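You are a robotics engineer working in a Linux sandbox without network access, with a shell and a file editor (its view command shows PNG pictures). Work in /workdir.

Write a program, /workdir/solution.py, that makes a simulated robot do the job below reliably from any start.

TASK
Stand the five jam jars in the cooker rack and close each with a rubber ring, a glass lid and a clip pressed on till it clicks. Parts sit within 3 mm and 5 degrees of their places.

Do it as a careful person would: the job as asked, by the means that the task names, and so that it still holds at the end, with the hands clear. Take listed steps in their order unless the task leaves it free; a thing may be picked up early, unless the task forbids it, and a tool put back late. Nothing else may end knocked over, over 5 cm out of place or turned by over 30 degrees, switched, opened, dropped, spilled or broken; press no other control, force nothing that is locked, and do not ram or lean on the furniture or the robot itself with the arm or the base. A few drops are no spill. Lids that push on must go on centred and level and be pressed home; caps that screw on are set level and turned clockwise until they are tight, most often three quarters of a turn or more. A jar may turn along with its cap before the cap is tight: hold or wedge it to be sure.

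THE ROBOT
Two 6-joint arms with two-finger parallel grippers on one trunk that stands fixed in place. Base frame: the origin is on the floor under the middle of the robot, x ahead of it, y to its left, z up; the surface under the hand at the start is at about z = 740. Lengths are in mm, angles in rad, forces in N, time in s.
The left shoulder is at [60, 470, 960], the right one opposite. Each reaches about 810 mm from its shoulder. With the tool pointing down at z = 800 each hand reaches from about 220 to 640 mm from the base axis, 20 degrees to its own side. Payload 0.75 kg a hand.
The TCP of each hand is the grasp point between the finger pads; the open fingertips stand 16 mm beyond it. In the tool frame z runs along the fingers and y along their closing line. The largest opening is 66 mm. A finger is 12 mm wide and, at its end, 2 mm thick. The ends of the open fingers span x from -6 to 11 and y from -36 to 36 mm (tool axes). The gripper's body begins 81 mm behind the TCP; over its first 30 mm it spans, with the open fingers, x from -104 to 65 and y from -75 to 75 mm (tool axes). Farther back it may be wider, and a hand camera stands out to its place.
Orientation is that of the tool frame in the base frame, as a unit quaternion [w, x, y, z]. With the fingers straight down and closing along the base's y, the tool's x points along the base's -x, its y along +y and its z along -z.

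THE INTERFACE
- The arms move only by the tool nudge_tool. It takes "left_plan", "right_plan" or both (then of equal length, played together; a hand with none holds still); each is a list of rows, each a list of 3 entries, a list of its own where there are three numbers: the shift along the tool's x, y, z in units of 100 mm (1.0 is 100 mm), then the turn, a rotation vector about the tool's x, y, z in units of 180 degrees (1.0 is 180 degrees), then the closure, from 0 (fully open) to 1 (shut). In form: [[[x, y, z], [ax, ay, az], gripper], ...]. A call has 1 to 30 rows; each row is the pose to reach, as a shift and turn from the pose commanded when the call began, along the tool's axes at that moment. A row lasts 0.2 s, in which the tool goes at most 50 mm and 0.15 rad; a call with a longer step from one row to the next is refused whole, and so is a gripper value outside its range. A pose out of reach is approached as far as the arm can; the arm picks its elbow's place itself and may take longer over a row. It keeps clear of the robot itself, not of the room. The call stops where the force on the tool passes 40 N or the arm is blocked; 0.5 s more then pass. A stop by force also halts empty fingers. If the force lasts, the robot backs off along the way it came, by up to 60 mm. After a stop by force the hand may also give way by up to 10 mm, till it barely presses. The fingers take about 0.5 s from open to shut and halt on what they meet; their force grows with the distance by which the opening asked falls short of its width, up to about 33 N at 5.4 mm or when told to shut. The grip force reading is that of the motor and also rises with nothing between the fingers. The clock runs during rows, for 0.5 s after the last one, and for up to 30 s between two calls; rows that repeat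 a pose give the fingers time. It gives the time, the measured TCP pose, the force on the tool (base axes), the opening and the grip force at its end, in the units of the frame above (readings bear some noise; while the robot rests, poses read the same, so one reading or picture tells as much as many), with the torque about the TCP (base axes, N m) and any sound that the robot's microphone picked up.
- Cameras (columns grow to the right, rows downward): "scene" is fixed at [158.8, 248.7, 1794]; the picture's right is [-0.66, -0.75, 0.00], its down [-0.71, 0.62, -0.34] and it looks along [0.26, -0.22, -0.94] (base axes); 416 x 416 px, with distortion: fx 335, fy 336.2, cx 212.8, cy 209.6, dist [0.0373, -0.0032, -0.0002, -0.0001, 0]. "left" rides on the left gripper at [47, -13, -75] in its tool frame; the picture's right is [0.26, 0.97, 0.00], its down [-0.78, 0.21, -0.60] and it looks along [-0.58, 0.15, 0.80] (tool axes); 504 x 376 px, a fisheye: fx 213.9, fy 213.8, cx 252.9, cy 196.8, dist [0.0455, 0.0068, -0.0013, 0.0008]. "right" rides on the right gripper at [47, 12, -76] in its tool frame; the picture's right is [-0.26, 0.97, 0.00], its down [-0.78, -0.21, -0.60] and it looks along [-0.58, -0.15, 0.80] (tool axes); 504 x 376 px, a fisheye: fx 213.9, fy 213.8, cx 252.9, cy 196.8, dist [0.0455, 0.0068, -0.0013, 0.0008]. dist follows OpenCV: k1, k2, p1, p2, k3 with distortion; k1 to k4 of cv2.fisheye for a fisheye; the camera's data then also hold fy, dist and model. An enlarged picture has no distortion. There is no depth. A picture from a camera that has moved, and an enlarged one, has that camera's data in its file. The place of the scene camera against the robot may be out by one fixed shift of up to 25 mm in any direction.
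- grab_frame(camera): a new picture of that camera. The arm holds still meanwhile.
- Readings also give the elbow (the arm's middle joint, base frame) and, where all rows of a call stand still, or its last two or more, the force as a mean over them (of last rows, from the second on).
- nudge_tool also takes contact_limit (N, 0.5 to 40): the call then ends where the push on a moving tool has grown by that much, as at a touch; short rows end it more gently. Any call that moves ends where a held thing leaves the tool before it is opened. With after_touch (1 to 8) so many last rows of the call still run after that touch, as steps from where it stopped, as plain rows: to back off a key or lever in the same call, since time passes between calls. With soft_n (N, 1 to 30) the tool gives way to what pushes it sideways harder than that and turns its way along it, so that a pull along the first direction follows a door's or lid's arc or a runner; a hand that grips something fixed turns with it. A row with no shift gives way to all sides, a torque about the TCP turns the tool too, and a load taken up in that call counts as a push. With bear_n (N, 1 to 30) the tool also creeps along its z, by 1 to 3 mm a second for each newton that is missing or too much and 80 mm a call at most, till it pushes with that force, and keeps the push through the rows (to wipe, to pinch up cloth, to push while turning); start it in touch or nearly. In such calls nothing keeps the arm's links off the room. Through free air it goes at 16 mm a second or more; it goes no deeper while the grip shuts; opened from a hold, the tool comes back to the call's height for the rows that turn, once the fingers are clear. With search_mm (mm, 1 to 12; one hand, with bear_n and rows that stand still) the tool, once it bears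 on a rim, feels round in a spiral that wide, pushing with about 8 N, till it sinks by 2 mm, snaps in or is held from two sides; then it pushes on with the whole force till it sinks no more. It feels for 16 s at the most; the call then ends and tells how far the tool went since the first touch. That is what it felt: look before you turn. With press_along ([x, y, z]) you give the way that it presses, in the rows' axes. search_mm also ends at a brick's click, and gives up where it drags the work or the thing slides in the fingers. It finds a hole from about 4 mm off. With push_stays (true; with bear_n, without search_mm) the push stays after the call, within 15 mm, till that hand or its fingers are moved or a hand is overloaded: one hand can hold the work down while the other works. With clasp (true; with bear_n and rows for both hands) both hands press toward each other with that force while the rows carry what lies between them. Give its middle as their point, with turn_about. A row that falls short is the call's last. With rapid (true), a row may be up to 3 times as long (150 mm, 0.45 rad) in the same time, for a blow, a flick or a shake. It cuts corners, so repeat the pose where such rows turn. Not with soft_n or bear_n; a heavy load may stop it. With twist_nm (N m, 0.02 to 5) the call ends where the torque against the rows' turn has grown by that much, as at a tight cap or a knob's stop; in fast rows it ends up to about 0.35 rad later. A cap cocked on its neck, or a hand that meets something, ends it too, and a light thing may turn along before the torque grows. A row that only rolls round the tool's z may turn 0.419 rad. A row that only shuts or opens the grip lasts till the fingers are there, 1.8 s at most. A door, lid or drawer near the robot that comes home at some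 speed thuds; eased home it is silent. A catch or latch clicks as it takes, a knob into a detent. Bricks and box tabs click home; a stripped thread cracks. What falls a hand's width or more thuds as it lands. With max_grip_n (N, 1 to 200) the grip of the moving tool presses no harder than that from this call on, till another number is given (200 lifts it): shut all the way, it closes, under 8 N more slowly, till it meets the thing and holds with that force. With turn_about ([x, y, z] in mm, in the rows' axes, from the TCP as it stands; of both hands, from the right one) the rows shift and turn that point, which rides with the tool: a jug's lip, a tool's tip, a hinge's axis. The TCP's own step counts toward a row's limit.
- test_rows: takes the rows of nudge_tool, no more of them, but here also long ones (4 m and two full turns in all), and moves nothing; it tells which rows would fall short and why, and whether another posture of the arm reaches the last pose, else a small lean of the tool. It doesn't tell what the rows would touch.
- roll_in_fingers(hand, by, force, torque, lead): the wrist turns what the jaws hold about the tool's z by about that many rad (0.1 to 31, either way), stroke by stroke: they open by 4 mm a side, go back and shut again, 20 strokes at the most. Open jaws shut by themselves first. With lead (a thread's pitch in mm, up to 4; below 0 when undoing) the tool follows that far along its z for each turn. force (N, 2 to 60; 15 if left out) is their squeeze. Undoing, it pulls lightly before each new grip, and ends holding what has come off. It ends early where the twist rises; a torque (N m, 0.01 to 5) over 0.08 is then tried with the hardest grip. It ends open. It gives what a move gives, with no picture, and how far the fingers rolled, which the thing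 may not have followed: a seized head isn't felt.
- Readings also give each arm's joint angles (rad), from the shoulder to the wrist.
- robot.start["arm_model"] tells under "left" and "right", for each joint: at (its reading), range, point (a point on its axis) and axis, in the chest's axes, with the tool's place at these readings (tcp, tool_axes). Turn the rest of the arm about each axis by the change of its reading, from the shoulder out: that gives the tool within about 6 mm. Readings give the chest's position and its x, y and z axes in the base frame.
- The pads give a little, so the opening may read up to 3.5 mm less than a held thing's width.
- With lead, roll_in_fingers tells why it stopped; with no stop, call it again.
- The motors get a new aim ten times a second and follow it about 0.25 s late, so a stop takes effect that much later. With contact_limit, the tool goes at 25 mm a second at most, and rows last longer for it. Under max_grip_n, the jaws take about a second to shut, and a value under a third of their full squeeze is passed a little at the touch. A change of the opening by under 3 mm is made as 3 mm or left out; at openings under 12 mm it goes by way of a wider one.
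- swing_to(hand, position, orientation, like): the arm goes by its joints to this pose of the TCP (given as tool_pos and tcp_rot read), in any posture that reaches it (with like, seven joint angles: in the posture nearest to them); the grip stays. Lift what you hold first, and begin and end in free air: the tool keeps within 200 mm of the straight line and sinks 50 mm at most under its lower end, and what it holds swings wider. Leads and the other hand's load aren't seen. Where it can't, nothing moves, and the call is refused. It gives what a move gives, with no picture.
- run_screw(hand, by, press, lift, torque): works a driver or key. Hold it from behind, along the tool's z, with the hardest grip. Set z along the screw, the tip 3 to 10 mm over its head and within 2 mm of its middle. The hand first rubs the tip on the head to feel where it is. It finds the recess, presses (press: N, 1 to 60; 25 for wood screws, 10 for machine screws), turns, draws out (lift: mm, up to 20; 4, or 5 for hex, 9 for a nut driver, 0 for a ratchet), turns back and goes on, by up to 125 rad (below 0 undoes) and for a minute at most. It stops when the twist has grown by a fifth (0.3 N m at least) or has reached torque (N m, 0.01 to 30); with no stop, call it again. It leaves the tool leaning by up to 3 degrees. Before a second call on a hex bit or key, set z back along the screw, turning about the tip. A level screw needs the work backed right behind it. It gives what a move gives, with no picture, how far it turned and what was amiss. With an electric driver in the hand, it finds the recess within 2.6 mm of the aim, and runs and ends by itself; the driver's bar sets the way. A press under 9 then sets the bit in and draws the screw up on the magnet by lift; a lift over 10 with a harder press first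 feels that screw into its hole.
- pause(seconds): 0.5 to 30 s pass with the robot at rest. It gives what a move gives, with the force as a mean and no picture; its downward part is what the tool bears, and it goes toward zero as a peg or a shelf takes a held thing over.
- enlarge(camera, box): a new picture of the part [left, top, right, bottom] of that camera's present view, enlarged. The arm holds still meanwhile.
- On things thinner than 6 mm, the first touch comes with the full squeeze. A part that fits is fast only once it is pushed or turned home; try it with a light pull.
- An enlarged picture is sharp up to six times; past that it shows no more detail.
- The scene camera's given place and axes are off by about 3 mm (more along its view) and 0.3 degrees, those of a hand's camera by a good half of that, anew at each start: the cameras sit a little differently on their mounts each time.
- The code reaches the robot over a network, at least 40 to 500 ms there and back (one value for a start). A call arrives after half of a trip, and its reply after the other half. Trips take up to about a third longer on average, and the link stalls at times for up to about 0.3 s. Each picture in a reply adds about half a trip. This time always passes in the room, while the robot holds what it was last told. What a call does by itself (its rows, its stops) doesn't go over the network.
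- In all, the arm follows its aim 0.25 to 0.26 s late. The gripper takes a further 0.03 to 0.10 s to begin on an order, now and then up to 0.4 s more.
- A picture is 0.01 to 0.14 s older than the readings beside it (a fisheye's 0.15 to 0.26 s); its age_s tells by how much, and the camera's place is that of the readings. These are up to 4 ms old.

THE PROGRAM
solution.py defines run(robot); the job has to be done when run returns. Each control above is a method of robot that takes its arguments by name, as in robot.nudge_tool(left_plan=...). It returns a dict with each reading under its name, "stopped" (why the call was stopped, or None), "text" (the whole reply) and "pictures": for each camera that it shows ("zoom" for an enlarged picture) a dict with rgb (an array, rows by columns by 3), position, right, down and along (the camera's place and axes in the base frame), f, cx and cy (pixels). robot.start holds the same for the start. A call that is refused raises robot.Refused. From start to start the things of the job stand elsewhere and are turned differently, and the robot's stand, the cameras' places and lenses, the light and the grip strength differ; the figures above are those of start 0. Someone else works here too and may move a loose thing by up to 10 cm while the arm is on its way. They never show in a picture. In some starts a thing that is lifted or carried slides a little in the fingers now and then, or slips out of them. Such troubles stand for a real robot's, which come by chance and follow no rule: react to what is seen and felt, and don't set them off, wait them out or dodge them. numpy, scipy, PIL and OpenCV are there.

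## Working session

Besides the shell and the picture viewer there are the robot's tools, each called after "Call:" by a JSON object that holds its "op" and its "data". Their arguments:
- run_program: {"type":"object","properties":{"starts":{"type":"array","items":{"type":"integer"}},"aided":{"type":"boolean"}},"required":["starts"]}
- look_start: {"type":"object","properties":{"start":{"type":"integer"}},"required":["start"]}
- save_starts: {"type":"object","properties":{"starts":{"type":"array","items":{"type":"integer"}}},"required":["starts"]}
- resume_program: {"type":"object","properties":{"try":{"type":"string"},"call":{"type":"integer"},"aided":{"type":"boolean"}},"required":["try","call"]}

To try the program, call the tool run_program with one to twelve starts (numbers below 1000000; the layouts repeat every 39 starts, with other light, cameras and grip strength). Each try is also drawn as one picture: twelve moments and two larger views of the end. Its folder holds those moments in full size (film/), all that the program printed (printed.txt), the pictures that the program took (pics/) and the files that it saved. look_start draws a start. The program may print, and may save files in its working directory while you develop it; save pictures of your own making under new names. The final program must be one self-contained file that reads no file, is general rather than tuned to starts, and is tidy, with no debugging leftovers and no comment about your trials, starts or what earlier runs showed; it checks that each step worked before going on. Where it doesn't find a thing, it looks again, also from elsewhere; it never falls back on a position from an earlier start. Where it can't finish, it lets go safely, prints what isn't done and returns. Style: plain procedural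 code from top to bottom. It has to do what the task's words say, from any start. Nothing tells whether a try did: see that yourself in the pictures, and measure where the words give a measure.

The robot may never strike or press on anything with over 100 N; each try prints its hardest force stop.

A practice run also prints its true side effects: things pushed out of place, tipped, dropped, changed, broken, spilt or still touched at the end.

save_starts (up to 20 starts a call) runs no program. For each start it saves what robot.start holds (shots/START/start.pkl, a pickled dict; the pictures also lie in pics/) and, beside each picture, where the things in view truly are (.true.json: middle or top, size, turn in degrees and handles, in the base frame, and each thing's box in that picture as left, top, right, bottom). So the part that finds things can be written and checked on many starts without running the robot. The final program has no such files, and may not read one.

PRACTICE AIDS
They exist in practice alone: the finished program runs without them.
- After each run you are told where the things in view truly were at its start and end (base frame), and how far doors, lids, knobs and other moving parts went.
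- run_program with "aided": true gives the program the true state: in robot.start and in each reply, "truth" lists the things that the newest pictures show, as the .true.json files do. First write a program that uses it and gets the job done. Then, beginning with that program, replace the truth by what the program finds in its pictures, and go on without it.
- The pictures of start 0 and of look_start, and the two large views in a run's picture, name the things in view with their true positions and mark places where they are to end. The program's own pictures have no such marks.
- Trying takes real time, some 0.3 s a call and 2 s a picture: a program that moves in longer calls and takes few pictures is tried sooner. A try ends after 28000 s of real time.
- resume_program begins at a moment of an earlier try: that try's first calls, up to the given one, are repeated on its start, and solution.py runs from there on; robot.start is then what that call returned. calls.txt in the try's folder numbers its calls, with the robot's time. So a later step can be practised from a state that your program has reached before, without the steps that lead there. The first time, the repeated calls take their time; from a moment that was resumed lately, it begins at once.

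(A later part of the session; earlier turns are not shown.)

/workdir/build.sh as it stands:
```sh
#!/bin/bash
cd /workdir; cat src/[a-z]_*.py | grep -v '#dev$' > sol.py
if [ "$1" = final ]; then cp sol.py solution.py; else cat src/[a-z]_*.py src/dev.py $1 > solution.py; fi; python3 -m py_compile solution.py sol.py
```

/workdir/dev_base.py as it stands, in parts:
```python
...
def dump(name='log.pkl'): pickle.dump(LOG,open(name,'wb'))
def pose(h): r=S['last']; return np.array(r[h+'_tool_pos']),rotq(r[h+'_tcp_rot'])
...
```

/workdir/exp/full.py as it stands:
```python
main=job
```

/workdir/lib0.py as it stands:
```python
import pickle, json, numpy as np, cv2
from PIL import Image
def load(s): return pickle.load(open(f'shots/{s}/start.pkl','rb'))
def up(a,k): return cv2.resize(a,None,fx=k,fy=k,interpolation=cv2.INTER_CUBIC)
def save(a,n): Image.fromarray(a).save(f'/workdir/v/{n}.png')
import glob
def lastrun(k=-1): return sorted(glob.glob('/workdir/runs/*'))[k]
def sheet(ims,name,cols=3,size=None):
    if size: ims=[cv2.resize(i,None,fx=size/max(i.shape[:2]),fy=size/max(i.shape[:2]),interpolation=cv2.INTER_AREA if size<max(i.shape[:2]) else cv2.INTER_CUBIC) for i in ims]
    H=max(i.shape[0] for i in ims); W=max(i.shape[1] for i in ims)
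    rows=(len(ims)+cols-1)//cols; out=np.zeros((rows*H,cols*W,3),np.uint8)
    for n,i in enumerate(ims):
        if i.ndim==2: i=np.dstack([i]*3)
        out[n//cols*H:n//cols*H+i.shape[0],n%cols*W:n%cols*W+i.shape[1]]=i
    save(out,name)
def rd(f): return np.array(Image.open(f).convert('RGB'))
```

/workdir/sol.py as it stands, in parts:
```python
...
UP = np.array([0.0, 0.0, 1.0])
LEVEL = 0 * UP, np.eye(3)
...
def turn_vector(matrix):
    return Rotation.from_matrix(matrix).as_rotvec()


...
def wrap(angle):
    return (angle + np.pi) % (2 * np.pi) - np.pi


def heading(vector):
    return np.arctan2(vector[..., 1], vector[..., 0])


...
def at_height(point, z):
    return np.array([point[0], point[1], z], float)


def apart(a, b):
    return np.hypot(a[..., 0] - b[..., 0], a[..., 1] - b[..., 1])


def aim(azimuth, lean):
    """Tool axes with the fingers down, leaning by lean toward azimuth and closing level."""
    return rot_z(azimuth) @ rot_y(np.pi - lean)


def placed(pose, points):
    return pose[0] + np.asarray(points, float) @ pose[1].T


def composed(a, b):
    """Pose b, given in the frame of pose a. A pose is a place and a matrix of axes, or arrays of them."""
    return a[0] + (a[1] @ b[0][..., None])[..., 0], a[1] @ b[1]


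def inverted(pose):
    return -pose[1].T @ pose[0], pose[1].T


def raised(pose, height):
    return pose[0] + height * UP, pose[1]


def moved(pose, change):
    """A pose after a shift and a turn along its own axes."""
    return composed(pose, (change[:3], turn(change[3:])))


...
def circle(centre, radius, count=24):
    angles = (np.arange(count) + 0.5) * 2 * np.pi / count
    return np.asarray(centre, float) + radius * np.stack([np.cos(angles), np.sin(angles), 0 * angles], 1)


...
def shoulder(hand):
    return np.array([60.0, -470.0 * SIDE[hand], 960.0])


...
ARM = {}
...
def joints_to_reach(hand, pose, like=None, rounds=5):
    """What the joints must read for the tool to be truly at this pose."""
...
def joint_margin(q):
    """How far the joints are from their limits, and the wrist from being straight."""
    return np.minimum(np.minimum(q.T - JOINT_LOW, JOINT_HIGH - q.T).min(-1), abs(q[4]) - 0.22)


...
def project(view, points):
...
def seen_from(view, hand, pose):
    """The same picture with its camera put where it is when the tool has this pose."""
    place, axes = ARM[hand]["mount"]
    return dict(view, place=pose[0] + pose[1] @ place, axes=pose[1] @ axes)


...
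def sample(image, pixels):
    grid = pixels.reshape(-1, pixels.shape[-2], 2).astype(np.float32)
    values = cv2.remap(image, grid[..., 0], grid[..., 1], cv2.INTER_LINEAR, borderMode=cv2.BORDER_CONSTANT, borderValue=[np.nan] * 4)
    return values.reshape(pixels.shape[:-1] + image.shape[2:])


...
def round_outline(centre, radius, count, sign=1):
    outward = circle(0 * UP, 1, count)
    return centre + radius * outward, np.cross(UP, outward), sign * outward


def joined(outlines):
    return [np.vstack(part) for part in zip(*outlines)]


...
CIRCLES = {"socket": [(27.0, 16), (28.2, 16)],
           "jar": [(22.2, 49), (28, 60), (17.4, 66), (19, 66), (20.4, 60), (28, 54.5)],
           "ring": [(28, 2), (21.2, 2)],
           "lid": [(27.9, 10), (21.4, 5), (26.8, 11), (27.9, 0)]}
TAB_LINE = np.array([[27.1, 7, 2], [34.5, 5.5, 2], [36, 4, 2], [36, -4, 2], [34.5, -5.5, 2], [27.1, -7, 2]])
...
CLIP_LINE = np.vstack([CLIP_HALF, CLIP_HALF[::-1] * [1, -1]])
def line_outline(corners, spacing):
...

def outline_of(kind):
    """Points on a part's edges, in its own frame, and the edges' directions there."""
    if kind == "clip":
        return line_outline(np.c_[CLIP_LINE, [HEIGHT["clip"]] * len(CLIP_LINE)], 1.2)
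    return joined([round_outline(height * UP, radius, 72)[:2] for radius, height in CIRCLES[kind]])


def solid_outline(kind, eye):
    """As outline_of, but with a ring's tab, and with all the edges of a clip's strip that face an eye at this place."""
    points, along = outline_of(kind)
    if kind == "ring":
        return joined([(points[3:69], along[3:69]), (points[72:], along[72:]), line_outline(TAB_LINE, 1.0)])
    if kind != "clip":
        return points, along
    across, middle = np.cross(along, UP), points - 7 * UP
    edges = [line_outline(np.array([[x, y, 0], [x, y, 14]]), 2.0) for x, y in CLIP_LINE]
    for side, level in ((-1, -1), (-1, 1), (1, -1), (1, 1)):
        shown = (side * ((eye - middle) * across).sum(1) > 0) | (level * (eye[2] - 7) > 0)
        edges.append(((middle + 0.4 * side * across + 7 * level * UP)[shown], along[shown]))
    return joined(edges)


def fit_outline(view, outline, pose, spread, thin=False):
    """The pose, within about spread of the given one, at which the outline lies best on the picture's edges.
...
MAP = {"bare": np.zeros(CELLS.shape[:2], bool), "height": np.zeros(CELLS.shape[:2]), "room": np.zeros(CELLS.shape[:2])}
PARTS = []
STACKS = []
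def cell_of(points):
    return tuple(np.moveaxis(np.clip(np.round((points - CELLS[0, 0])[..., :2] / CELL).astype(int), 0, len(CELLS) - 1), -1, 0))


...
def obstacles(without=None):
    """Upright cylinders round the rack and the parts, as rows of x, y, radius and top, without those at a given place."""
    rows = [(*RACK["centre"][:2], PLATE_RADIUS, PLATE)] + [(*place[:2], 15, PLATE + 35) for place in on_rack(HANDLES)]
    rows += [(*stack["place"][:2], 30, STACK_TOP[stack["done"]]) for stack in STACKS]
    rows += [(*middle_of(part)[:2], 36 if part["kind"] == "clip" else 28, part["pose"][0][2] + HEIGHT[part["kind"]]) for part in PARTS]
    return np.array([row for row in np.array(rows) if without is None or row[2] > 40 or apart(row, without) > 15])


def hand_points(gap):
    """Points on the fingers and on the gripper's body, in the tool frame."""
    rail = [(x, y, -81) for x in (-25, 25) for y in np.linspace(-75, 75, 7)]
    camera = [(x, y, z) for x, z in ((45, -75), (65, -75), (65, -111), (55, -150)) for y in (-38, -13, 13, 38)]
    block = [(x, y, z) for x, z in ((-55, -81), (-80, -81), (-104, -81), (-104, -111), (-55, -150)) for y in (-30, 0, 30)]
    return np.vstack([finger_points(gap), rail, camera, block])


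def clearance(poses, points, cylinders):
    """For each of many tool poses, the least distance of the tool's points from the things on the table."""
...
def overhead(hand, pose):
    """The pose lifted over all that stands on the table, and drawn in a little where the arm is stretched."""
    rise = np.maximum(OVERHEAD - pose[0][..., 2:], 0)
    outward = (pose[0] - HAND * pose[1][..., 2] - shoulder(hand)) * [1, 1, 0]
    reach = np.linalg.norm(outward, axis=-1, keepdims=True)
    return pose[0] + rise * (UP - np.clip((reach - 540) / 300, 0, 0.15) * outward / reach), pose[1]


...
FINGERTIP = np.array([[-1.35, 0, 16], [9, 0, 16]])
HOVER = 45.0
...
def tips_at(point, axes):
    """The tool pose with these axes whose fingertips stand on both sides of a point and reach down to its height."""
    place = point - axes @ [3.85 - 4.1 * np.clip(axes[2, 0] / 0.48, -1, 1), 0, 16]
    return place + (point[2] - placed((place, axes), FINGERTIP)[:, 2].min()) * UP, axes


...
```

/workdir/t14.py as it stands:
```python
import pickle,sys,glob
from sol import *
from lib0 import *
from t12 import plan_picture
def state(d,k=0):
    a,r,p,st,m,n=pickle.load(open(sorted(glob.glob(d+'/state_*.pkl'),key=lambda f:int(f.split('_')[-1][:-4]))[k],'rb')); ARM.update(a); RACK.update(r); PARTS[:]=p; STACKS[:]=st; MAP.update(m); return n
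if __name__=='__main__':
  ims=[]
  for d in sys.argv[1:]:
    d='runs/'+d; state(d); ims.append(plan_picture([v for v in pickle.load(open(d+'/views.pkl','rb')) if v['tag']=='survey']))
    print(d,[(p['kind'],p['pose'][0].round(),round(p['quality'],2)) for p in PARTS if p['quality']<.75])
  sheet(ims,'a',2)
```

```bash
cd /workdir && cat > t23.py <<'E'
from t14 import *
np.set_printoptions(precision=2,suppress=True,linewidth=200)
for s in (3,8,2,9):
    state(f'runs/018_start{s}'); [x.update(tries=0) for x in STACKS]
    c=max((p for p in PARTS if p['kind']=='clip'),key=lambda p:apart(p['pose'][0],shoulder('left')))
    print(s,c['pose'][0],'faults0',ARM['left']['faults'][0], 'q1 fault',ARM['left']['faults'][1:3,4], 'map',MAP['height'][cell_of(c['pose'][0])],MAP['room'][cell_of(c['pose'][0])])
    res=[]
    for k in (2,4,5,6,8):
        a,b=CLIP_LINE[k],CLIP_LINE[k+1]
        for az in heading(b-a)+np.array([0,np.pi]):
            for lean in (32,43,48,53,58,63,68):
                hold=tips_at(at_height((a+b)/2,7),aim(az,np.radians(lean))); pose=composed(c['pose'],hold)
                q=joints_to_reach('left',pose); room=clearance((pose[0][None],pose[1][None]),hand_points(18),obstacles(c['pose'][0]))[0]
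                res.append((joint_margin(q),k,lean,np.degrees(wrap(heading(pose[1][:,2])-heading(pose[0]-shoulder('left')))),room,q,joint_margin(joints_to_reach('left',raised(pose,HOVER),q)),joint_margin(joints_to_reach('left',overhead('left',pose),q))))
    for r in sorted(res,key=lambda r:-r[0])[:5]: print('  m %.3f seg %d lean %d daz %.0f room %.0f'%r[:5],r[5],'%.2f %.2f'%r[6:])
E
python3 t23.py; python3 - <<'E'
import json,glob
for s in (3,8):
    f=glob.glob(f'/workdir/shots/{s}/pics/*scene*.true.json'); 
    t=json.load(open(f[0])); t=t if isinstance(t,list) else t.get('things',t)
    print(s,[(x['name'],x.get('middle')) for x in t if 'rack' in x['name'] or 'jar' in x['name']])
E
```

```text
3 [757.95 520.66 740.  ] faults0 [-28.24  11.1   -1.06  -0.     0.    -0.02] q1 fault [-0. -0.] map 0.0 185.0
  m 0.024 seg 4 lean 68 daz 4 room -10 [-0.02  1.18  1.03  0.45 -0.24 -0.36] -0.02 -0.13
  m 0.024 seg 4 lean 53 daz 4 room -5 [-0.03  1.18  0.85 -0.38  0.24  0.48] 0.08 0.23
  m 0.002 seg 4 lean 48 daz 4 room -4 [-0.03  1.22  0.73 -0.17  0.41  0.27] 0.10 0.25
  m -0.069 seg 4 lean 43 daz 4 room -3 [-0.03  1.29  0.53 -0.08  0.61  0.18] 0.03 0.21
  m -0.088 seg 4 lean 58 daz 4 room -6 [-0.03  1.17  0.94 -1.19  0.13  1.28] -0.06 0.07
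8 [805.51 360.8  740.  ] faults0 [36.62 19.23 -0.42 -0.    0.   -0.02] q1 fault [-0.01 -0.  ] map 0.0 155.0
  m 0.063 seg 8 lean 68 daz 3 room -10 [ 0.15  1.16  1.11  0.31 -0.35 -0.3 ] 0.08 -0.01
  m 0.053 seg 8 lean 48 daz 3 room 25 [ 0.14  1.17  0.84 -0.35  0.29  0.36] 0.13 0.21
  m 0.037 seg 2 lean 63 daz 8 room -16 [ 0.26  1.18  0.99  1.04 -0.26 -0.97] 0.02 0.02
  m 0.028 seg 2 lean 68 daz 8 room -16 [ 0.26  1.19  1.03  0.67 -0.35 -0.6 ] 0.10 0.05
  m 0.015 seg 2 lean 53 daz 8 room -13 [ 0.25  1.19  0.85 -0.81  0.24  0.88] 0.06 0.13
2 [711.73 277.07 740.  ] faults0 [-9.65  6.38 -0.42 -0.    0.   -0.01] q1 fault [-0.01  0.01] map 0.0 142.95349
  m 0.144 seg 5 lean 53 daz 26 room -14 [ 0.4   1.08  1.08 -1.28  0.5   1.65] 0.24 0.38
  m 0.140 seg 5 lean 58 daz 26 room -15 [ 0.41  1.08  1.13 -1.56  0.52  1.93] 0.24 0.34
  m 0.138 seg 5 lean 48 daz 26 room -12 [ 0.39  1.08  1.02 -0.98  0.52  1.35] 0.23 0.37
  m 0.126 seg 5 lean 63 daz 26 room -16 [ 0.42  1.09  1.17 -1.8   0.57  2.16] 0.23 0.34
  m 0.121 seg 6 lean 58 daz -19 room 19 [ 0.16  1.1   1.09  1.63  0.39 -1.85] 0.17 0.21
9 [628.42 101.53 740.  ] faults0 [-40.92 -17.8    1.09   0.    -0.     0.05] q1 fault [0. 0.] map 0.0 60.0
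  m 0.151 seg 4 lean 68 daz 2 room -19 [ 0.54  1.07  1.3  -0.02 -0.39  0.07] 0.11 -0.05
  m 0.138 seg 4 lean 43 daz 2 room 11 [ 0.55  1.07  1.    0.06  0.36 -0.01] 0.21 0.37
  m 0.033 seg 2 lean 53 daz 49 room 4 [ 0.76  1.19  0.84 -1.07  0.88  1.69] 0.13 0.30
  m 0.032 seg 4 lean 32 daz 2 room 30 [0.55 1.19 0.66 0.04 0.77 0.01] 0.11 0.23
  m 0.032 seg 4 lean 63 daz 2 room -16 [ 0.54  1.05  1.28 -0.04 -0.25  0.09] -0.03 -0.19
3 [('cooker rack', None), ('jam jar', None), ('jam jar', None), ('jam jar', None), ('jam jar', None), ('jam jar', None)]
8 [('cooker rack', None), ('jam jar', None), ('jam jar', None), ('jam jar', None), ('jam jar', None), ('jam jar', None)]
```

```bash
cd /workdir && python3 - <<'E'
import pickle
from sol import *
from lib0 import *
def get(s,c): return [v for v in pickle.load(open(f'runs/023_start{s}/views.pkl','rb')) if v['call'] in c]
ims=[]
for s,cs in ((0,(493,)),(2,(221,)),(6,(212,640,661,417)),(4,(341,)),(1,(551,))):
    for v in get(s,cs):
        im=v['rgb'].copy()
        for (kind,pose),col in zip(v.get('fits',[]),[(0,0,255),(255,255,0),(0,255,0)]):
            for p in project(v,placed(pose,solid_outline(kind,(v["place"]-pose[0])@pose[1])[0][::3])): cv2.circle(im,tuple(np.int32(np.clip(p,-9,999).round())),1,col,-1)
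        cv2.putText(im,f"{s}:{v['call']} {v['tag']}",(5,22),0,.7,(255,255,0),2); ims.append(im)
print(ims[0].shape)
sheet(ims,'a',4,380)
E
grep -n "\[21[0-3]\]" runs/023_start6/out.txt | head -3; sed -n 208,214p runs/023_start6/calls.txt
```

```text
(504, 504, 3)
28:[213] rack seen [-0.1 -0.3  0. ] -0.03
29:[213]   sight jar 0.36 [ 0.2  1.7 -1.2] deg [0. 0. 0.]
30:[213] MOVE jar left 20 66 0.1 [488.8 187.5 740. ] -> [395.8 -28.6 748. ] seat
208 295.1 s nudge_tool
209 297.2 s nudge_tool
210 299.0 s nudge_tool
211 301.2 s swing_to
212 302.2 s nudge_tool
213 302.4 s enlarge
214 306.7 s swing_to
```

View /workdir/v/a.png

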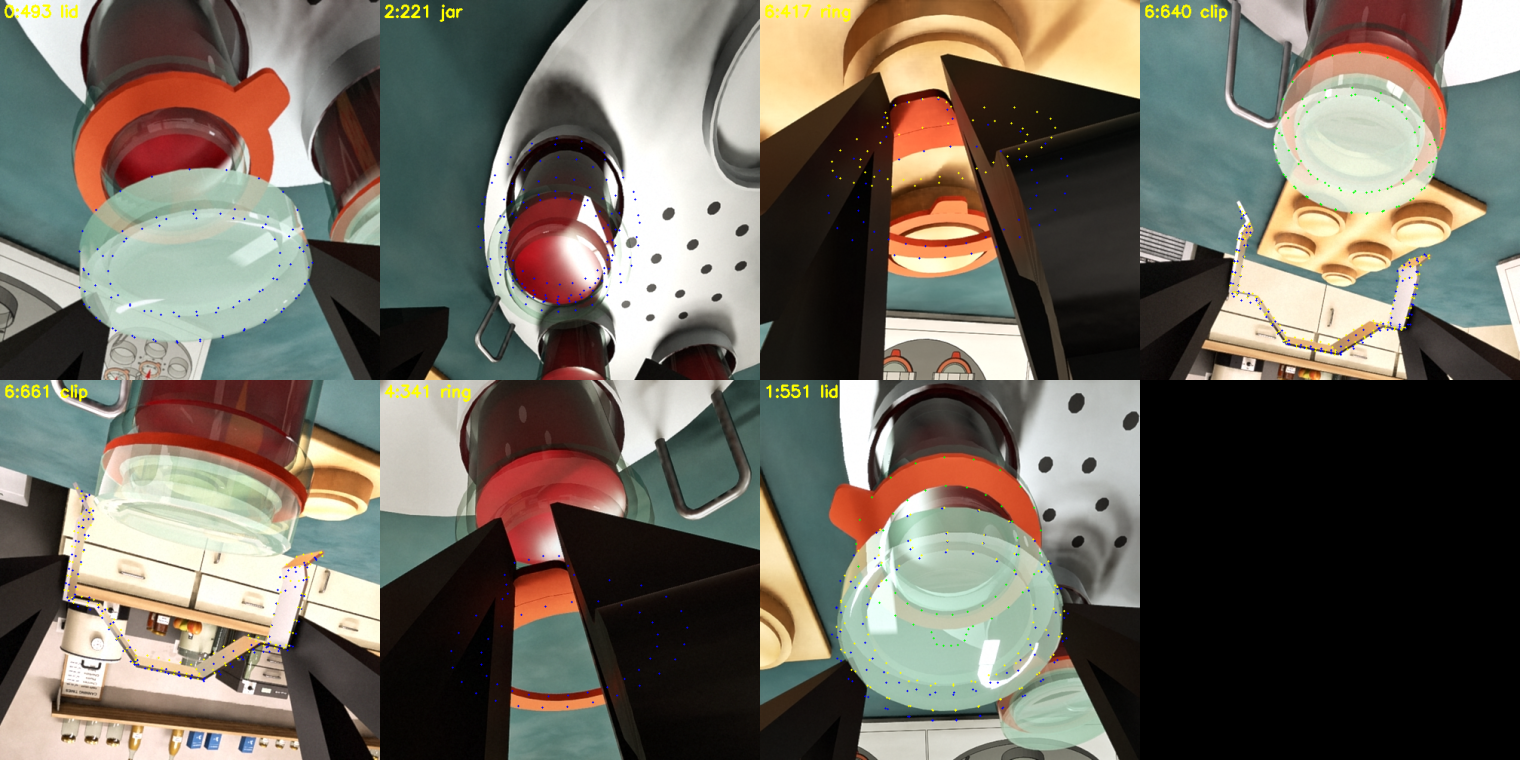

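```bash
cd /workdir && python3 - <<'E'
import pickle
from sol import *
from lib0 import *
V=pickle.load(open('runs/023_start6/views.pkl','rb'))
ims=[]
for v in V:
    if v['call'] in (633,640,689,696):
        ARM['left']=dict(mount=v['mount'])
        # resample to a common tool-frame view
        w=seen_from(v,'left',LEVEL)
        if not ims: ref=dict(w); c=np.array([8,0,10.]); z=c-w['place']; z/=np.linalg.norm(z); x=np.cross(w['axes'][:,1],z); x/=np.linalg.norm(x); A=np.c_[x,np.cross(z,x),z]
        u,vv=np.meshgrid(np.linspace(-.5,.5,640),np.linspace(-.28,.28,360))
        P=w['place']+np.stack([u,vv,0*u+1],-1)@A.T*100
        im=np.nan_to_num(sample(v['rgb'].astype(np.float32),project(w,P))).astype(np.uint8); im=np.ascontiguousarray(im)
        cv2.putText(im,str(v['call']),(5,22),0,.7,(255,255,0),2); ims.append(im)
sheet(ims,'a',2)
E
```

```text
(no output)
```

View /workdir/v/a.png

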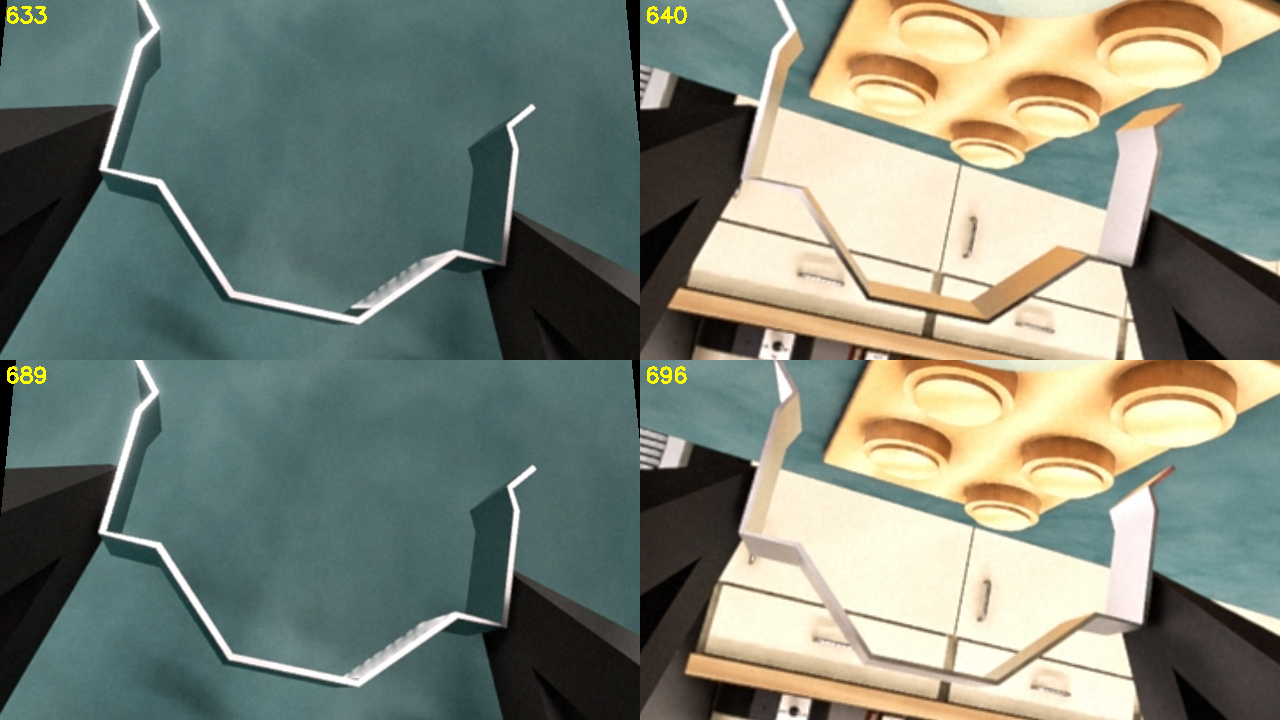

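```bash
cd /workdir && python3 - <<'E'
p='src/c_parts.py'; s=open(p).read()
s=s.replace('''def outline_of(kind):
    """Points on a part's edges, in its own frame, and the edges' directions there."""''','''def outline_of(kind, count=72):
    """Points on a part's edges, in its own frame, and the edges' directions there."""''')
s=s.replace("round_outline(height * UP, radius, 72)[:2] for radius, height in CIRCLES[kind]","round_outline(height * UP, radius, count)[:2] for radius, height in CIRCLES[kind]")
s=s.replace('''    points, along = outline_of(kind)
    if kind == "ring":
        return joined([(points[3:69], along[3:69]), (points[72:], along[72:]), line_outline(TAB_LINE, 1.0)])
''','''    points, along = outline_of(kind, 240 if kind == "ring" else 72)
    if kind == "ring":
        return joined([(points[points[:, 0] < 27], along[points[:, 0] < 27]), line_outline(TAB_LINE, 0.6)])
''')
open(p,'w').write(s)
E
./build.sh exp/full.py; cat > t24.py <<'E'
import pickle,sys
from sol import *
np.set_printoptions(precision=1,suppress=True,linewidth=200)
R=[]
for s in (0,1,2,4,5,6):
    V=pickle.load(open(f'runs/023_start{s}/views.pkl','rb')); prev=None; n={}
    for v in V:
        N=v.get('notes',[]); ARM[v['hand']]=dict(mount=v['mount'])
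        if N and N[0][0]=='sight': prev='s'; continue
        if N and N[0][0]=='held':
            kind=N[0][1]
            if prev=='s': held=composed(inverted(v['tool']),N[0][4]); first=composed(inverted(v['tool']),N[0][2]); prev='h'; continue
            if prev=='h' and n.get(kind,0)<9:
                prev=None; n[kind]=n.get(kind,0)+1
                R.append((s,kind,v,held,first))
pickle.dump(R,open('heldviews.pkl','wb')); print(len(R))
E
python3 t24.py; cat > t25.py <<'E'
import pickle,sys
from sol import *
np.set_printoptions(precision=1,suppress=True,linewidth=200)
R=pickle.load(open('heldviews.pkl','rb'))
for kind in sys.argv[1:]:
  for s,k,view,held,first in R:
    if k!=kind: continue
    ARM[view['hand']]=dict(mount=view['mount'])
    tool, pads = view['tool'], (FINGERTIP.mean(0), np.eye(3))
    between = composed(inverted(pads), held); E=composed(tool,held)
    points, along = solid_outline(kind, placed(inverted(E), view["place"]))
    outline = placed(between, points), along @ between[1].T
    F=[fit_outline(view, outline, composed(tool, pads), spread) for spread in ([2, 2.5, 2, 0.02, 0.03, 0.04], [7, 2.5, 7, 0.02, 0.35, 0.04])]
    def d(f):
        p=composed(f[0],between); return '%.2f'%f[1],p[0]-E[0],np.degrees(turn_vector(tool[1].T@f[0][1]))
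    print(s,view['call'],kind,*d(F[0]),'| %+.2f'%(F[1][1]-F[0][1]),*(d(F[1])[1:] if F[1][1]>F[0][1]+.02 else []))
E
OMP_NUM_THREADS=1 timeout 500 python3 t25.py ring clip > /tmp/a.txt & OMP_NUM_THREADS=1 timeout 500 python3 t25.py jar lid > /tmp/b.txt; wait; grep ring /tmp/a.txt; grep clip /tmp/a.txt | awk 'NR%2||/\| \+0.(0[3-9]|[1-9])/'; grep -E "\| \+0.(0[3-9]|[1-9])" /tmp/b.txt; awk '{print $3,$4}' /tmp/b.txt | sort | awk '{a[$1]=a[$1]" "$2}END{for(k in a)print k,a[k]}'
```

```text
146
0 324 ring 0.85 [-0.2  0.8  1. ] [ 0.1 -0.8 -0.8] | -0.28
0 350 ring 0.17 [0.1 4.6 1. ] [ 0.2 -1.  -2.3] | +0.59 [  5.8   0.1 -10.3] [ 0.1 16.8  0.4]
0 387 ring 0.83 [-0.7  1.   0.9] [ 0.1 -0.7 -0.7] | -0.04
0 413 ring 0.96 [-0.2  0.3 -0.2] [ 0.1 -0.4  0.6] | -0.05
0 440 ring 0.92 [ 0.7  0.5 -0.3] [-0.2 -0.4 -0.5] | +0.00
1 325 ring 0.96 [0.5 0.3 0.8] [ 0.2 -0.2 -0.7] | -0.02
1 351 ring 0.92 [-0.3 -0.1  0.4] [ 0.5 -0.7 -0.3] | -0.04
1 377 ring 0.88 [ 0.3 -0.1 -0.1] [ 0.5 -0.5 -0.5] | -0.15
1 406 ring 0.83 [ 0.1 -0.   0.3] [ 0.1 -0.8 -0.2] | -0.09
1 432 ring 0.89 [ 1.5 -0.9  0.9] [ 0.2 -0.8 -0. ] | +0.03 [-1.   0.3  2.8] [-0.2 -0.2 -0.7]
2 386 ring 0.92 [0.3 1.  0.1] [-0.2 -0.8 -1.3] | -0.05
2 445 ring 0.82 [-1.   0.5  0.9] [ 0.1 -0.9 -0.4] | +0.01
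2 477 ring 0.90 [-0.1 -0.1  0.3] [ 0.  -0.9 -1.1] | -0.02
2 509 ring 0.96 [0.1 0.5 0.1] [ 0.1 -0.7  0.2] | +0.01
2 539 ring 0.95 [-0.  -0.2  0.1] [ 0.1 -0.4  0.3] | +0.00
2 569 ring 0.74 [-0.1  1.8  0.8] [ 0.1 -0.6  0.2] | +0.00
4 341 ring 0.54 [-0.   2.8  2.2] [-0.2  0.8 -0.7] | -0.03
4 374 ring 0.88 [0.3 0.9 0.8] [ 0.3 -0.1 -0.5] | -0.05
4 402 ring 0.27 [0.4 3.9 3.4] [-0.1 -1.8 -1.5] | +0.38 [ -4.1  -0.8 -12.6] [ 0.2 12.5  1. ]
4 439 ring 0.96 [-0.5  0.1  1.5] [ 0.2 -1.5 -0.4] | -0.04
4 467 ring 0.79 [ 2.1 -0.3  1.1] [-0.1 -0.3 -1.5] | -0.12
4 518 ring 0.98 [0.4 0.1 0.1] [-0.  -0.9 -0.3] | -0.15
5 366 ring 0.95 [ 0.3  0.  -0.1] [-0.1 -0.5 -0.3] | +0.00
5 392 ring 0.87 [0.3 1.2 0.4] [ 0.  -0.3 -0. ] | -0.05
5 418 ring 0.94 [-0.2  0.3  0.4] [ 0.2 -0.6  0. ] | +0.00
5 444 ring 0.78 [ 0.9 -0.4  0.3] [ 0.6 -0.5 -0.4] | +0.02 [-2.2 -1.9  3. ] [-0.4 -2.2 -1.3]
5 470 ring 0.97 [-0.2  0.2 -0.2] [ 0.1 -0.4  0.2] | -0.02
6 341 ring 0.82 [0.3 0.4 0.3] [-0.  -0.8  0.2] | -0.09
6 369 ring 0.92 [ 0.1 -0.2  0.7] [ 0.2 -0.8 -1. ] | -0.22
6 422 ring 0.14 [0.5 0.7 2. ] [-0.  -0.1 -0.1] | +0.10 [  1.1   0.5 -18.3] [-0.1 21.1 -0. ]
6 461 ring 0.89 [1.1 0.9 0.9] [ 0.   0.1 -0.1] | -0.29
6 499 ring 0.85 [-0.7  0.9  0.4] [-0.  -0.2  0.1] | -0.07
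0 940 clip 0.77 [-0.   0.3  0.7] [-0.1  0.2 -0.1] | -0.00
0 1143 clip 0.74 [-0.8  0.7 -0.7] [ 0.1 -0.3 -1.1] | -0.02
0 1327 clip 0.83 [0.4 1.  0.2] [0.1 0.  0.1] | -0.01
0 1561 clip 0.90 [ 0.1  0.  -0. ] [-0.1  0.  -0.5] | +0.01
0 1784 clip 0.90 [0.2 0.3 0.1] [ 0.2  0.1 -0.1] | +0.01
1 841 clip 0.87 [-1.3  0.5  0.3] [ 0.2 -2.3 -0.2] | +0.01
1 1004 clip 0.77 [-0.9 -1.2  1. ] [-0.9  0.6 -1.4] | +0.10 [-0.1  2.3  1.2] [  0.2 -10.7   0.3]
1 1146 clip 0.85 [-1.6 -1.1 -2.9] [ 0.7 -2.8 -0.2] | +0.04 [-1.3 -0.2 -2. ] [-0.1 -7.3 -0.7]
1 1283 clip 0.87 [-0.7  0.2  0. ] [ 0.4 -0.4 -0. ] | -0.01
2 993 clip 0.60 [-0.  -0.7 -0.1] [ 0.1  0.1 -0.3] | +0.02 [-1.5 -0.4 -0.1] [ 0.6 -6.5  0.5]
2 1082 clip 0.68 [0.4 0.7 0. ] [-0.3  0.6  0.6] | -0.01
2 1231 clip 0.70 [ 0.1 -0.2 -0.3] [ 0.  -0.  -0.3] | -0.00
2 1359 clip 0.72 [ 0.7 -0.4  0.1] [ 0.5  1.5 -1.4] | +0.18 [ 3.6 -1.5 -3.3] [-0.2 18.9 -0. ]
2 1468 clip 0.74 [-1.  -1.4 -1.1] [ 0.4 -0.8  0.2] | -0.00
5 636 clip 0.77 [-1.9  0.5 -0.1] [1.1 0.  4.5] | -0.08
5 767 clip 0.90 [ 0.2 -0.4  0. ] [-0.1 -0.3  0.2] | +0.01
5 973 clip 0.91 [0.4 0.3 0.1] [ 0.1 -0.5  0.3] | +0.00
5 1183 clip 0.91 [0.1 0.6 0. ] [ 0.1 -0.2 -0.2] | +0.00
5 1392 clip 0.89 [0.1 0.1 0.2] [-0.2 -0.4  0.4] | -0.00
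6 640 clip 0.77 [ 0.7  0.2 -0.1] [ 0.6  1.7 -1.3] | +0.18 [ 1.  -2.3 -2.9] [-0.7 14.7 -0.1]
6 696 clip 0.84 [-0.7 -0.3  0.1] [ 0.3  0.3 -0.1] | -0.01
6 909 clip 0.86 [-0.2  0.2  0.2] [ 0.1  0.3 -0. ] | +0.00
6 1125 clip 0.84 [-0.8 -0.5  0.2] [ 0.2  0.5 -0.4] | +0.01
6 1339 clip 0.85 [-1.8 -0.6  0.5] [ 0.4  0.  -0.5] | -0.02
4 186 jar 0.83 [-2.1  0.4 -0.3] [-0.1  0.4 -0. ] | +0.03 [-2.7  0.4 -0.1] [-0.2  0.4 -1.1]
1 551 lid 0.64 [-1.1  0.3 -4.2] [-0.5 -0.4  0.1] | +0.09 [ 0.   0.1 -5.5] [-0.6 -1.7  0.3]
jar  0.78 0.82 0.83 0.83 0.83 0.83 0.84 0.84 0.84 0.85 0.85 0.85 0.86 0.86 0.86 0.87 0.87 0.87 0.88 0.88 0.88 0.89 0.89 0.89 0.90 0.90 0.90 0.90 0.91 0.91 0.92 0.93 0.93 0.94
lid  0.47 0.50 0.51 0.51 0.51 0.51 0.51 0.51 0.52 0.52 0.52 0.53 0.53 0.53 0.54 0.54 0.54 0.63 0.64 0.64 0.67 0.68 0.69 0.70 0.73 0.75 0.76 0.76 0.76 0.77 0.77 0.78 0.81 0.82
```

```bash
cd /workdir && cat > t26.py <<'E'
import pickle,sys
from sol import *
from lib0 import *
ims=[]; cache={}
for a in sys.argv[2:]:
    r,c=a.split(':'); V=cache.get(r) or cache.setdefault(r,pickle.load(open(f'runs/{r}/views.pkl','rb')))
    v=[v for v in V if v['call']==int(c)][0]; h=v['hand']
    ARM[h]=dict(mount=v['mount']); w=seen_from(v,h,LEVEL)
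    c0=np.array([-8,0,18.]); z=c0-w['place']; z/=np.linalg.norm(z); x=np.cross(w['axes'][:,1],z); x/=np.linalg.norm(x); A=np.c_[x,np.cross(z,x),z]
    u,vv=np.meshgrid(np.linspace(-.2,.2,190),np.linspace(-.3,.42,342))
    P=w['place']+np.stack([u,vv,0*u+1],-1)@A.T*100
    im=np.ascontiguousarray(np.nan_to_num(sample(v['rgb'].astype(np.float32),project(w,P))).astype(np.uint8))
    cv2.putText(im,a[-6:],(5,22),0,.6,(255,255,0),2); ims.append(im)
sheet(ims,'a',int(sys.argv[1]))
E
python3 t26.py 8 023_start0:{324,350} 023_start4:{397,402,336,341} 023_start6:{417,422}
```

```text
(no output)
```

View /workdir/v/a.png

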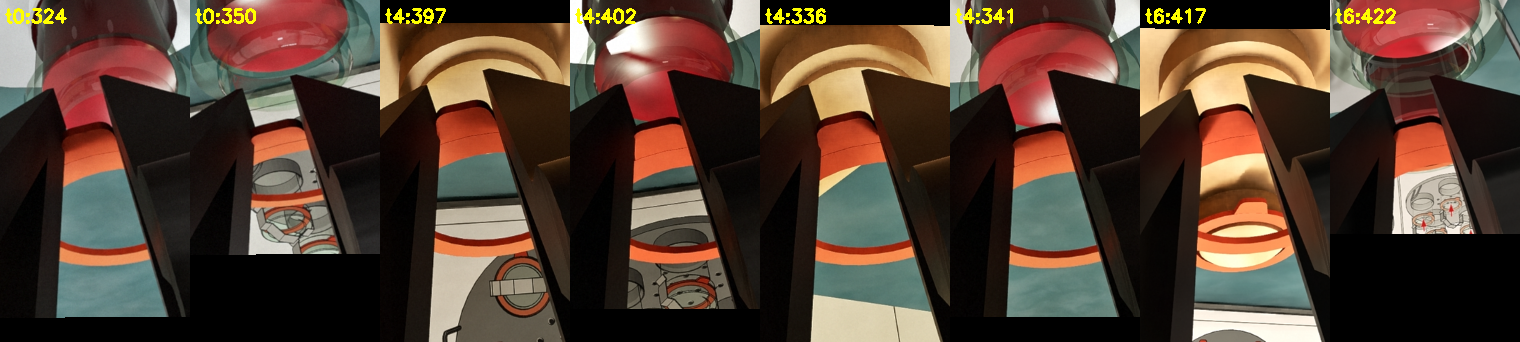

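```bash
cd /workdir && ls runs/023_start4/pics | sed -n 150,160p; python3 - <<'E'
import pickle,json,glob
from sol import *
np.set_printoptions(precision=2,suppress=True,linewidth=200)
V=pickle.load(open('runs/023_start4/views.pkl','rb')); L=pickle.load(open('runs/023_start4/log.pkl','rb'))
for v in V:
    if v['call'] in (336,341,343,369,374,397,402):
        e=[e for e in L if e['call']<v['call']][-1]['rep']; w,x,y,z=e['right_tcp_rot']; R=Rotation.from_quat([x,y,z,w]).as_matrix()
        A=np.array([v['right'],v['down'],v['along']]).T
        print(v['call'],v['rgb'].shape,{k:v[k] for k in ('f','cx','cy','age_s','fy') if k in v},np.degrees(turn_vector(v['mount'][1].T@R.T@A)),R.T@(np.array(v['position'])-e['right_tool_pos']),v['gap'])
E
```

```text
306_zoom.png
311_zoom.json
311_zoom.png
317_zoom.json
317_zoom.png
323_zoom.json
323_zoom.png
333_zoom.json
333_zoom.png
340_zoom.json
340_zoom.png
336 (504, 504, 3) {'f': 678.2, 'cx': 222.6, 'cy': 242.4, 'age_s': 0.176} [ 0.15 -0.03 -0.04] [ 47.29  12.53 -76.09] 11.2
341 (504, 504, 3) {'f': 661.4, 'cx': 215.2, 'cy': 332.6, 'age_s': 0.177} [ 0.11  0.07 -0.08] [ 46.63  12.72 -75.4 ] 9.8
343 (504, 504, 3) {'f': 677.1, 'cx': 215.3, 'cy': 235.4, 'age_s': 0.195} [-0.04  0.02 -0.09] [ 46.86  12.85 -75.49] 9.8
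369 (504, 504, 3) {'f': 672.5, 'cx': 206.6, 'cy': 238.8, 'age_s': 0.192} [0.14 0.09 0.01] [ 47.46  12.37 -75.9 ] 11.4
374 (504, 504, 3) {'f': 696.4, 'cx': 202.2, 'cy': 322.7, 'age_s': 0.187} [ 0.07 -0.   -0.07] [ 47.41  12.56 -75.44] 11.4
397 (504, 504, 3) {'f': 688.8, 'cx': 215.1, 'cy': 249.5, 'age_s': 0.184} [ 0.02 -0.01 -0.1 ] [ 47.44  13.18 -75.84] 11.8
402 (504, 504, 3) {'f': 660.0, 'cx': 217.1, 'cy': 343.1, 'age_s': 0.18} [ 0.1  -0.01 -0.04] [ 47.15  12.76 -75.73] 9.6
```

```bash
cd /workdir && cat > t27.py <<'E'
import pickle,sys
from sol import *
from lib0 import *
V=pickle.load(open('runs/023_start4/views.pkl','rb')); ims=[]
for c in (336,341,343,369,374,397,402,434):
    v=[v for v in V if v['call']==c][0]; h=v['hand']
    ARM[h]=dict(mount=v['mount']); w=seen_from(v,h,LEVEL)
    c0=np.array([4,0,13.]); z=c0-w['place']; z/=np.linalg.norm(z); x=np.cross(w['axes'][:,1],z); x/=np.linalg.norm(x); A=np.c_[x,np.cross(z,x),z]
    u,vv=np.meshgrid(np.linspace(-.13,.13,300),np.linspace(-.13,.13,300))
    P=w['place']+np.stack([u,vv,0*u+1],-1)@A.T*100
    im=np.ascontiguousarray(np.nan_to_num(sample(v['rgb'].astype(np.float32),project(w,P)))); im=(255*(im/255)**.6).astype(np.uint8)
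    im[::50,:]=im[::50,:]//2+100; im[:,::50]=im[:,::50]//2+100
    cv2.putText(im,f"{c} {v['gap']}",(5,22),0,.6,(255,255,0),2); ims.append(im)
sheet(ims,'a',4)
E
python3 t27.py
```

```text
(no output)
```

View /workdir/v/a.png

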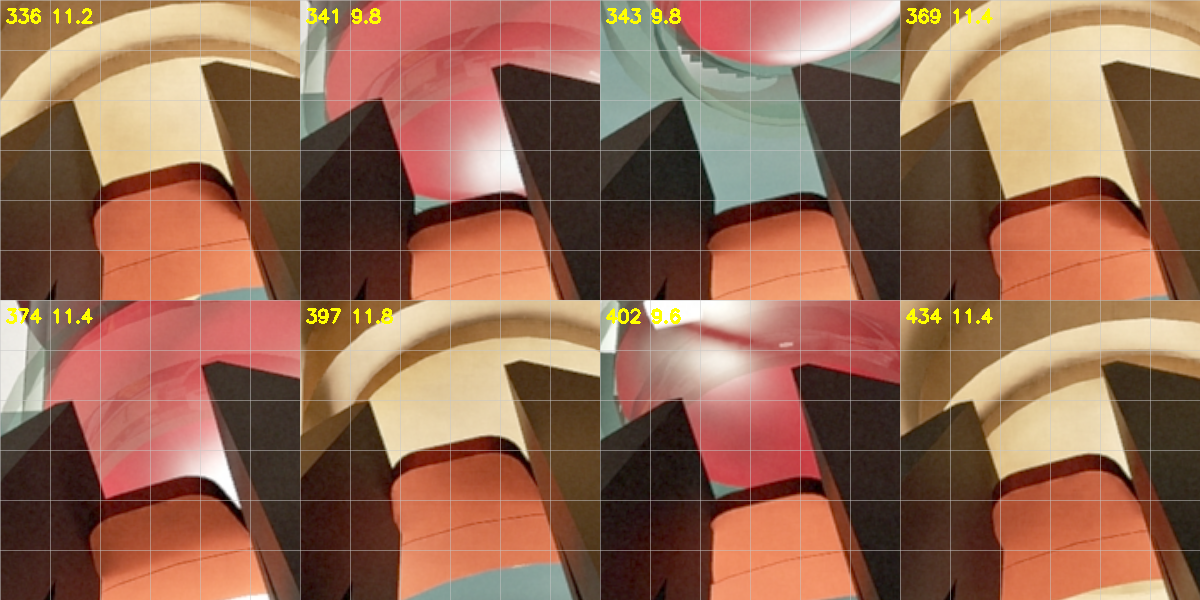

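```bash
cd /workdir && cat > t25.py <<'E'
import pickle,sys,time
from sol import *
np.set_printoptions(precision=1,suppress=True,linewidth=200)
R=pickle.load(open('heldviews.pkl','rb'))
for kind in sys.argv[1:]:
  for s,k,view,held,first in R:
    if k!=kind or (kind in('jar','lid') and view['call']>600): continue
    ARM[view['hand']]=dict(mount=view['mount'])
    tool, pads = view['tool'], (FINGERTIP.mean(0)-4*UP, np.eye(3))
    between = composed(inverted(pads), held); E=composed(tool,held); P=composed(tool, pads)
    points, along = solid_outline(kind, placed(inverted(E), view["place"]))
    outline = placed(between, points), along @ between[1].T
    F=[]
    for x,z,p in [(0,0,0)]+[(x,z,p) for x in (-4,0,4) for z in (0,5) for p in (-.25,0,.25) if (x,z,p)!=(0,0,0)]:
        f,q=fit_outline(view, outline, moved(P,np.array([x,0,z,0,p,0])), [2.5, 2, 2.5, 0.02, 0.12 if F else 0.03, 0.04])
        d=composed(inverted(P),f); dv=turn_vector(d[1])
        F.append((q-0.008*np.linalg.norm(d[0])-0.1*abs(dv[1])-0.04*bool(F),q,d[0],np.degrees(dv),composed(f,between)[0]-E[0]))
    b=max(F,key=lambda f:f[0]); second=sorted(F[1:],key=lambda f:-f[0])[0]
    print(s,view['call'],kind,'%.2f'%F[0][1],'| %+.2f'%(second[0]-F[0][0]),*(['q %.2f'%b[1],*b[2:]] if b is not F[0] else []))
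E
OMP_NUM_THREADS=1 timeout 570 python3 t25.py ring clip > /tmp/a.txt & OMP_NUM_THREADS=1 timeout 570 python3 t25.py jar lid > /tmp/b.txt; wait; cat /tmp/a.txt /tmp/b.txt | grep -E "\| \+"; cat /tmp/a.txt /tmp/b.txt | grep -E "\| -" | awk '{a[$3]=a[$3]" "$6}END{for(k in a)print k,a[k]}'
```

```text
0 324 ring 0.88 | +0.02 q 0.95 [-1.9  0.2  1.7] [ 0.1 -1.5 -0.6] [0.7 2.2 0. ]
0 350 ring 0.53 | +0.36 q 0.98 [5.1 0.5 5.1] [-0.1  7.2  0.1] [  0.2   0.5 -11.4]
1 377 ring 0.83 | +0.01 q 0.88 [-1.5 -0.1  3. ] [-0.3 -2.1  0.2] [ 1.1  1.4 -1.4]
2 445 ring 0.83 | +0.02 q 0.90 [1.2 0.5 0.6] [ 0.5 -6.5  0.3] [-1.4  0.3  3.1]
2 569 ring 0.74 | +0.07 q 0.91 [4.9 0.4 1.3] [-0.1 21.8 -0.6] [ -5.5  -4.  -15.9]
4 341 ring 0.54 | +0.13 q 0.71 [-3.3  0.3  0.5] [-0.1 -5.3 -1.9] [0.3 3.4 3.8]
4 402 ring 0.70 | +0.07 q 0.82 [-4.2 -0.1  0.8] [-0.1 -0.2 -1.4] [4.2 0.7 0.7]
4 467 ring 0.52 | +0.31 q 0.87 [-3.1 -1.   0.9] [ 0.3 -1.2 -1.2] [ 3.2 -0.3 -0.2]
5 444 ring 0.80 | +0.05 q 0.91 [-1.1 -0.3  3.8] [ 0.2 -9.1  0.8] [1.1 0.7 2.2]
6 341 ring 0.77 | +0.05 q 0.87 [ 0.9  0.2 -1.7] [ 0.1 -0.3  0.2] [-0.5 -1.6  1.2]
6 422 ring 0.14 | +0.62 q 0.84 [-1.1 -0.  -1. ] [-0.1 19.6 -0.3] [  1.9   1.3 -10.3]
6 461 ring 0.89 | +0.00 q 0.95 [-2.6  0.2  1.5] [ 0.2 -0.5  0.4] [ 2.6  1.4 -0.2]
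6 499 ring 0.83 | +0.08 q 0.96 [-1.5  0.4  1.5] [-0.1 -0.7 -0.9] [-0.4  2.1 -0.5]
1 1004 clip 0.76 | +0.04 q 0.85 [ 1.2 -0.6 -0.3] [ -0.3 -10.4   0.6] [-0.2  2.   1. ]
1 1146 clip 0.84 | +0.00 q 0.89 [ 1.7 -1.3  2.8] [ 0.6 -6.8 -0.3] [-1.4 -0.3 -2.2]
2 1359 clip 0.68 | +0.13 q 0.90 [-1.8 -0.5  2.4] [ 0.3 19.1  0.2] [ 3.4 -1.4 -3.2]
6 640 clip 0.77 | +0.10 q 0.94 [-0.5  0.4  1.2] [ 0.8 14.1  0.9] [ 0.7 -1.8 -2.7]
jar  -0.07 -0.07 -0.05 -0.05 -0.05 -0.04 -0.04 -0.04 -0.04 -0.04 -0.04 -0.04 -0.02 -0.03 -0.03 -0.03 -0.03 -0.04 -0.04 -0.03 -0.05 -0.03 -0.04 -0.05 -0.03 -0.04 -0.05 -0.05 -0.05 -0.05 -0.04 -0.04 -0.05 -0.06
clip  -0.05 -0.05 -0.04 -0.06 -0.06 -0.06 -0.06 -0.06 -0.06 -0.05 -0.04 -0.06 -0.04 -0.05 -0.04 -0.03 -0.02 -0.06 -0.05 -0.05 -0.05 -0.04 -0.05 -0.06 -0.04 -0.01 -0.06 -0.04 -0.05 -0.05 -0.05 -0.05 -0.05 -0.05 -0.04 -0.02 -0.04 -0.03 -0.04 -0.04 -0.04 -0.04
lid  -0.02 -0.03 -0.04 -0.08 -0.05 -0.04 -0.10 -0.20 -0.01 -0.08 -0.06 -0.06 -0.05 -0.05 -0.04 -0.05 -0.06 -0.04
ring  -0.04 -0.04 -0.01 -0.09 -0.12 -0.08 -0.00 -0.09 -0.14 -0.03 -0.07 -0.14 -0.07 -0.10 -0.10 -0.01 -0.03 -0.09 -0.13
```

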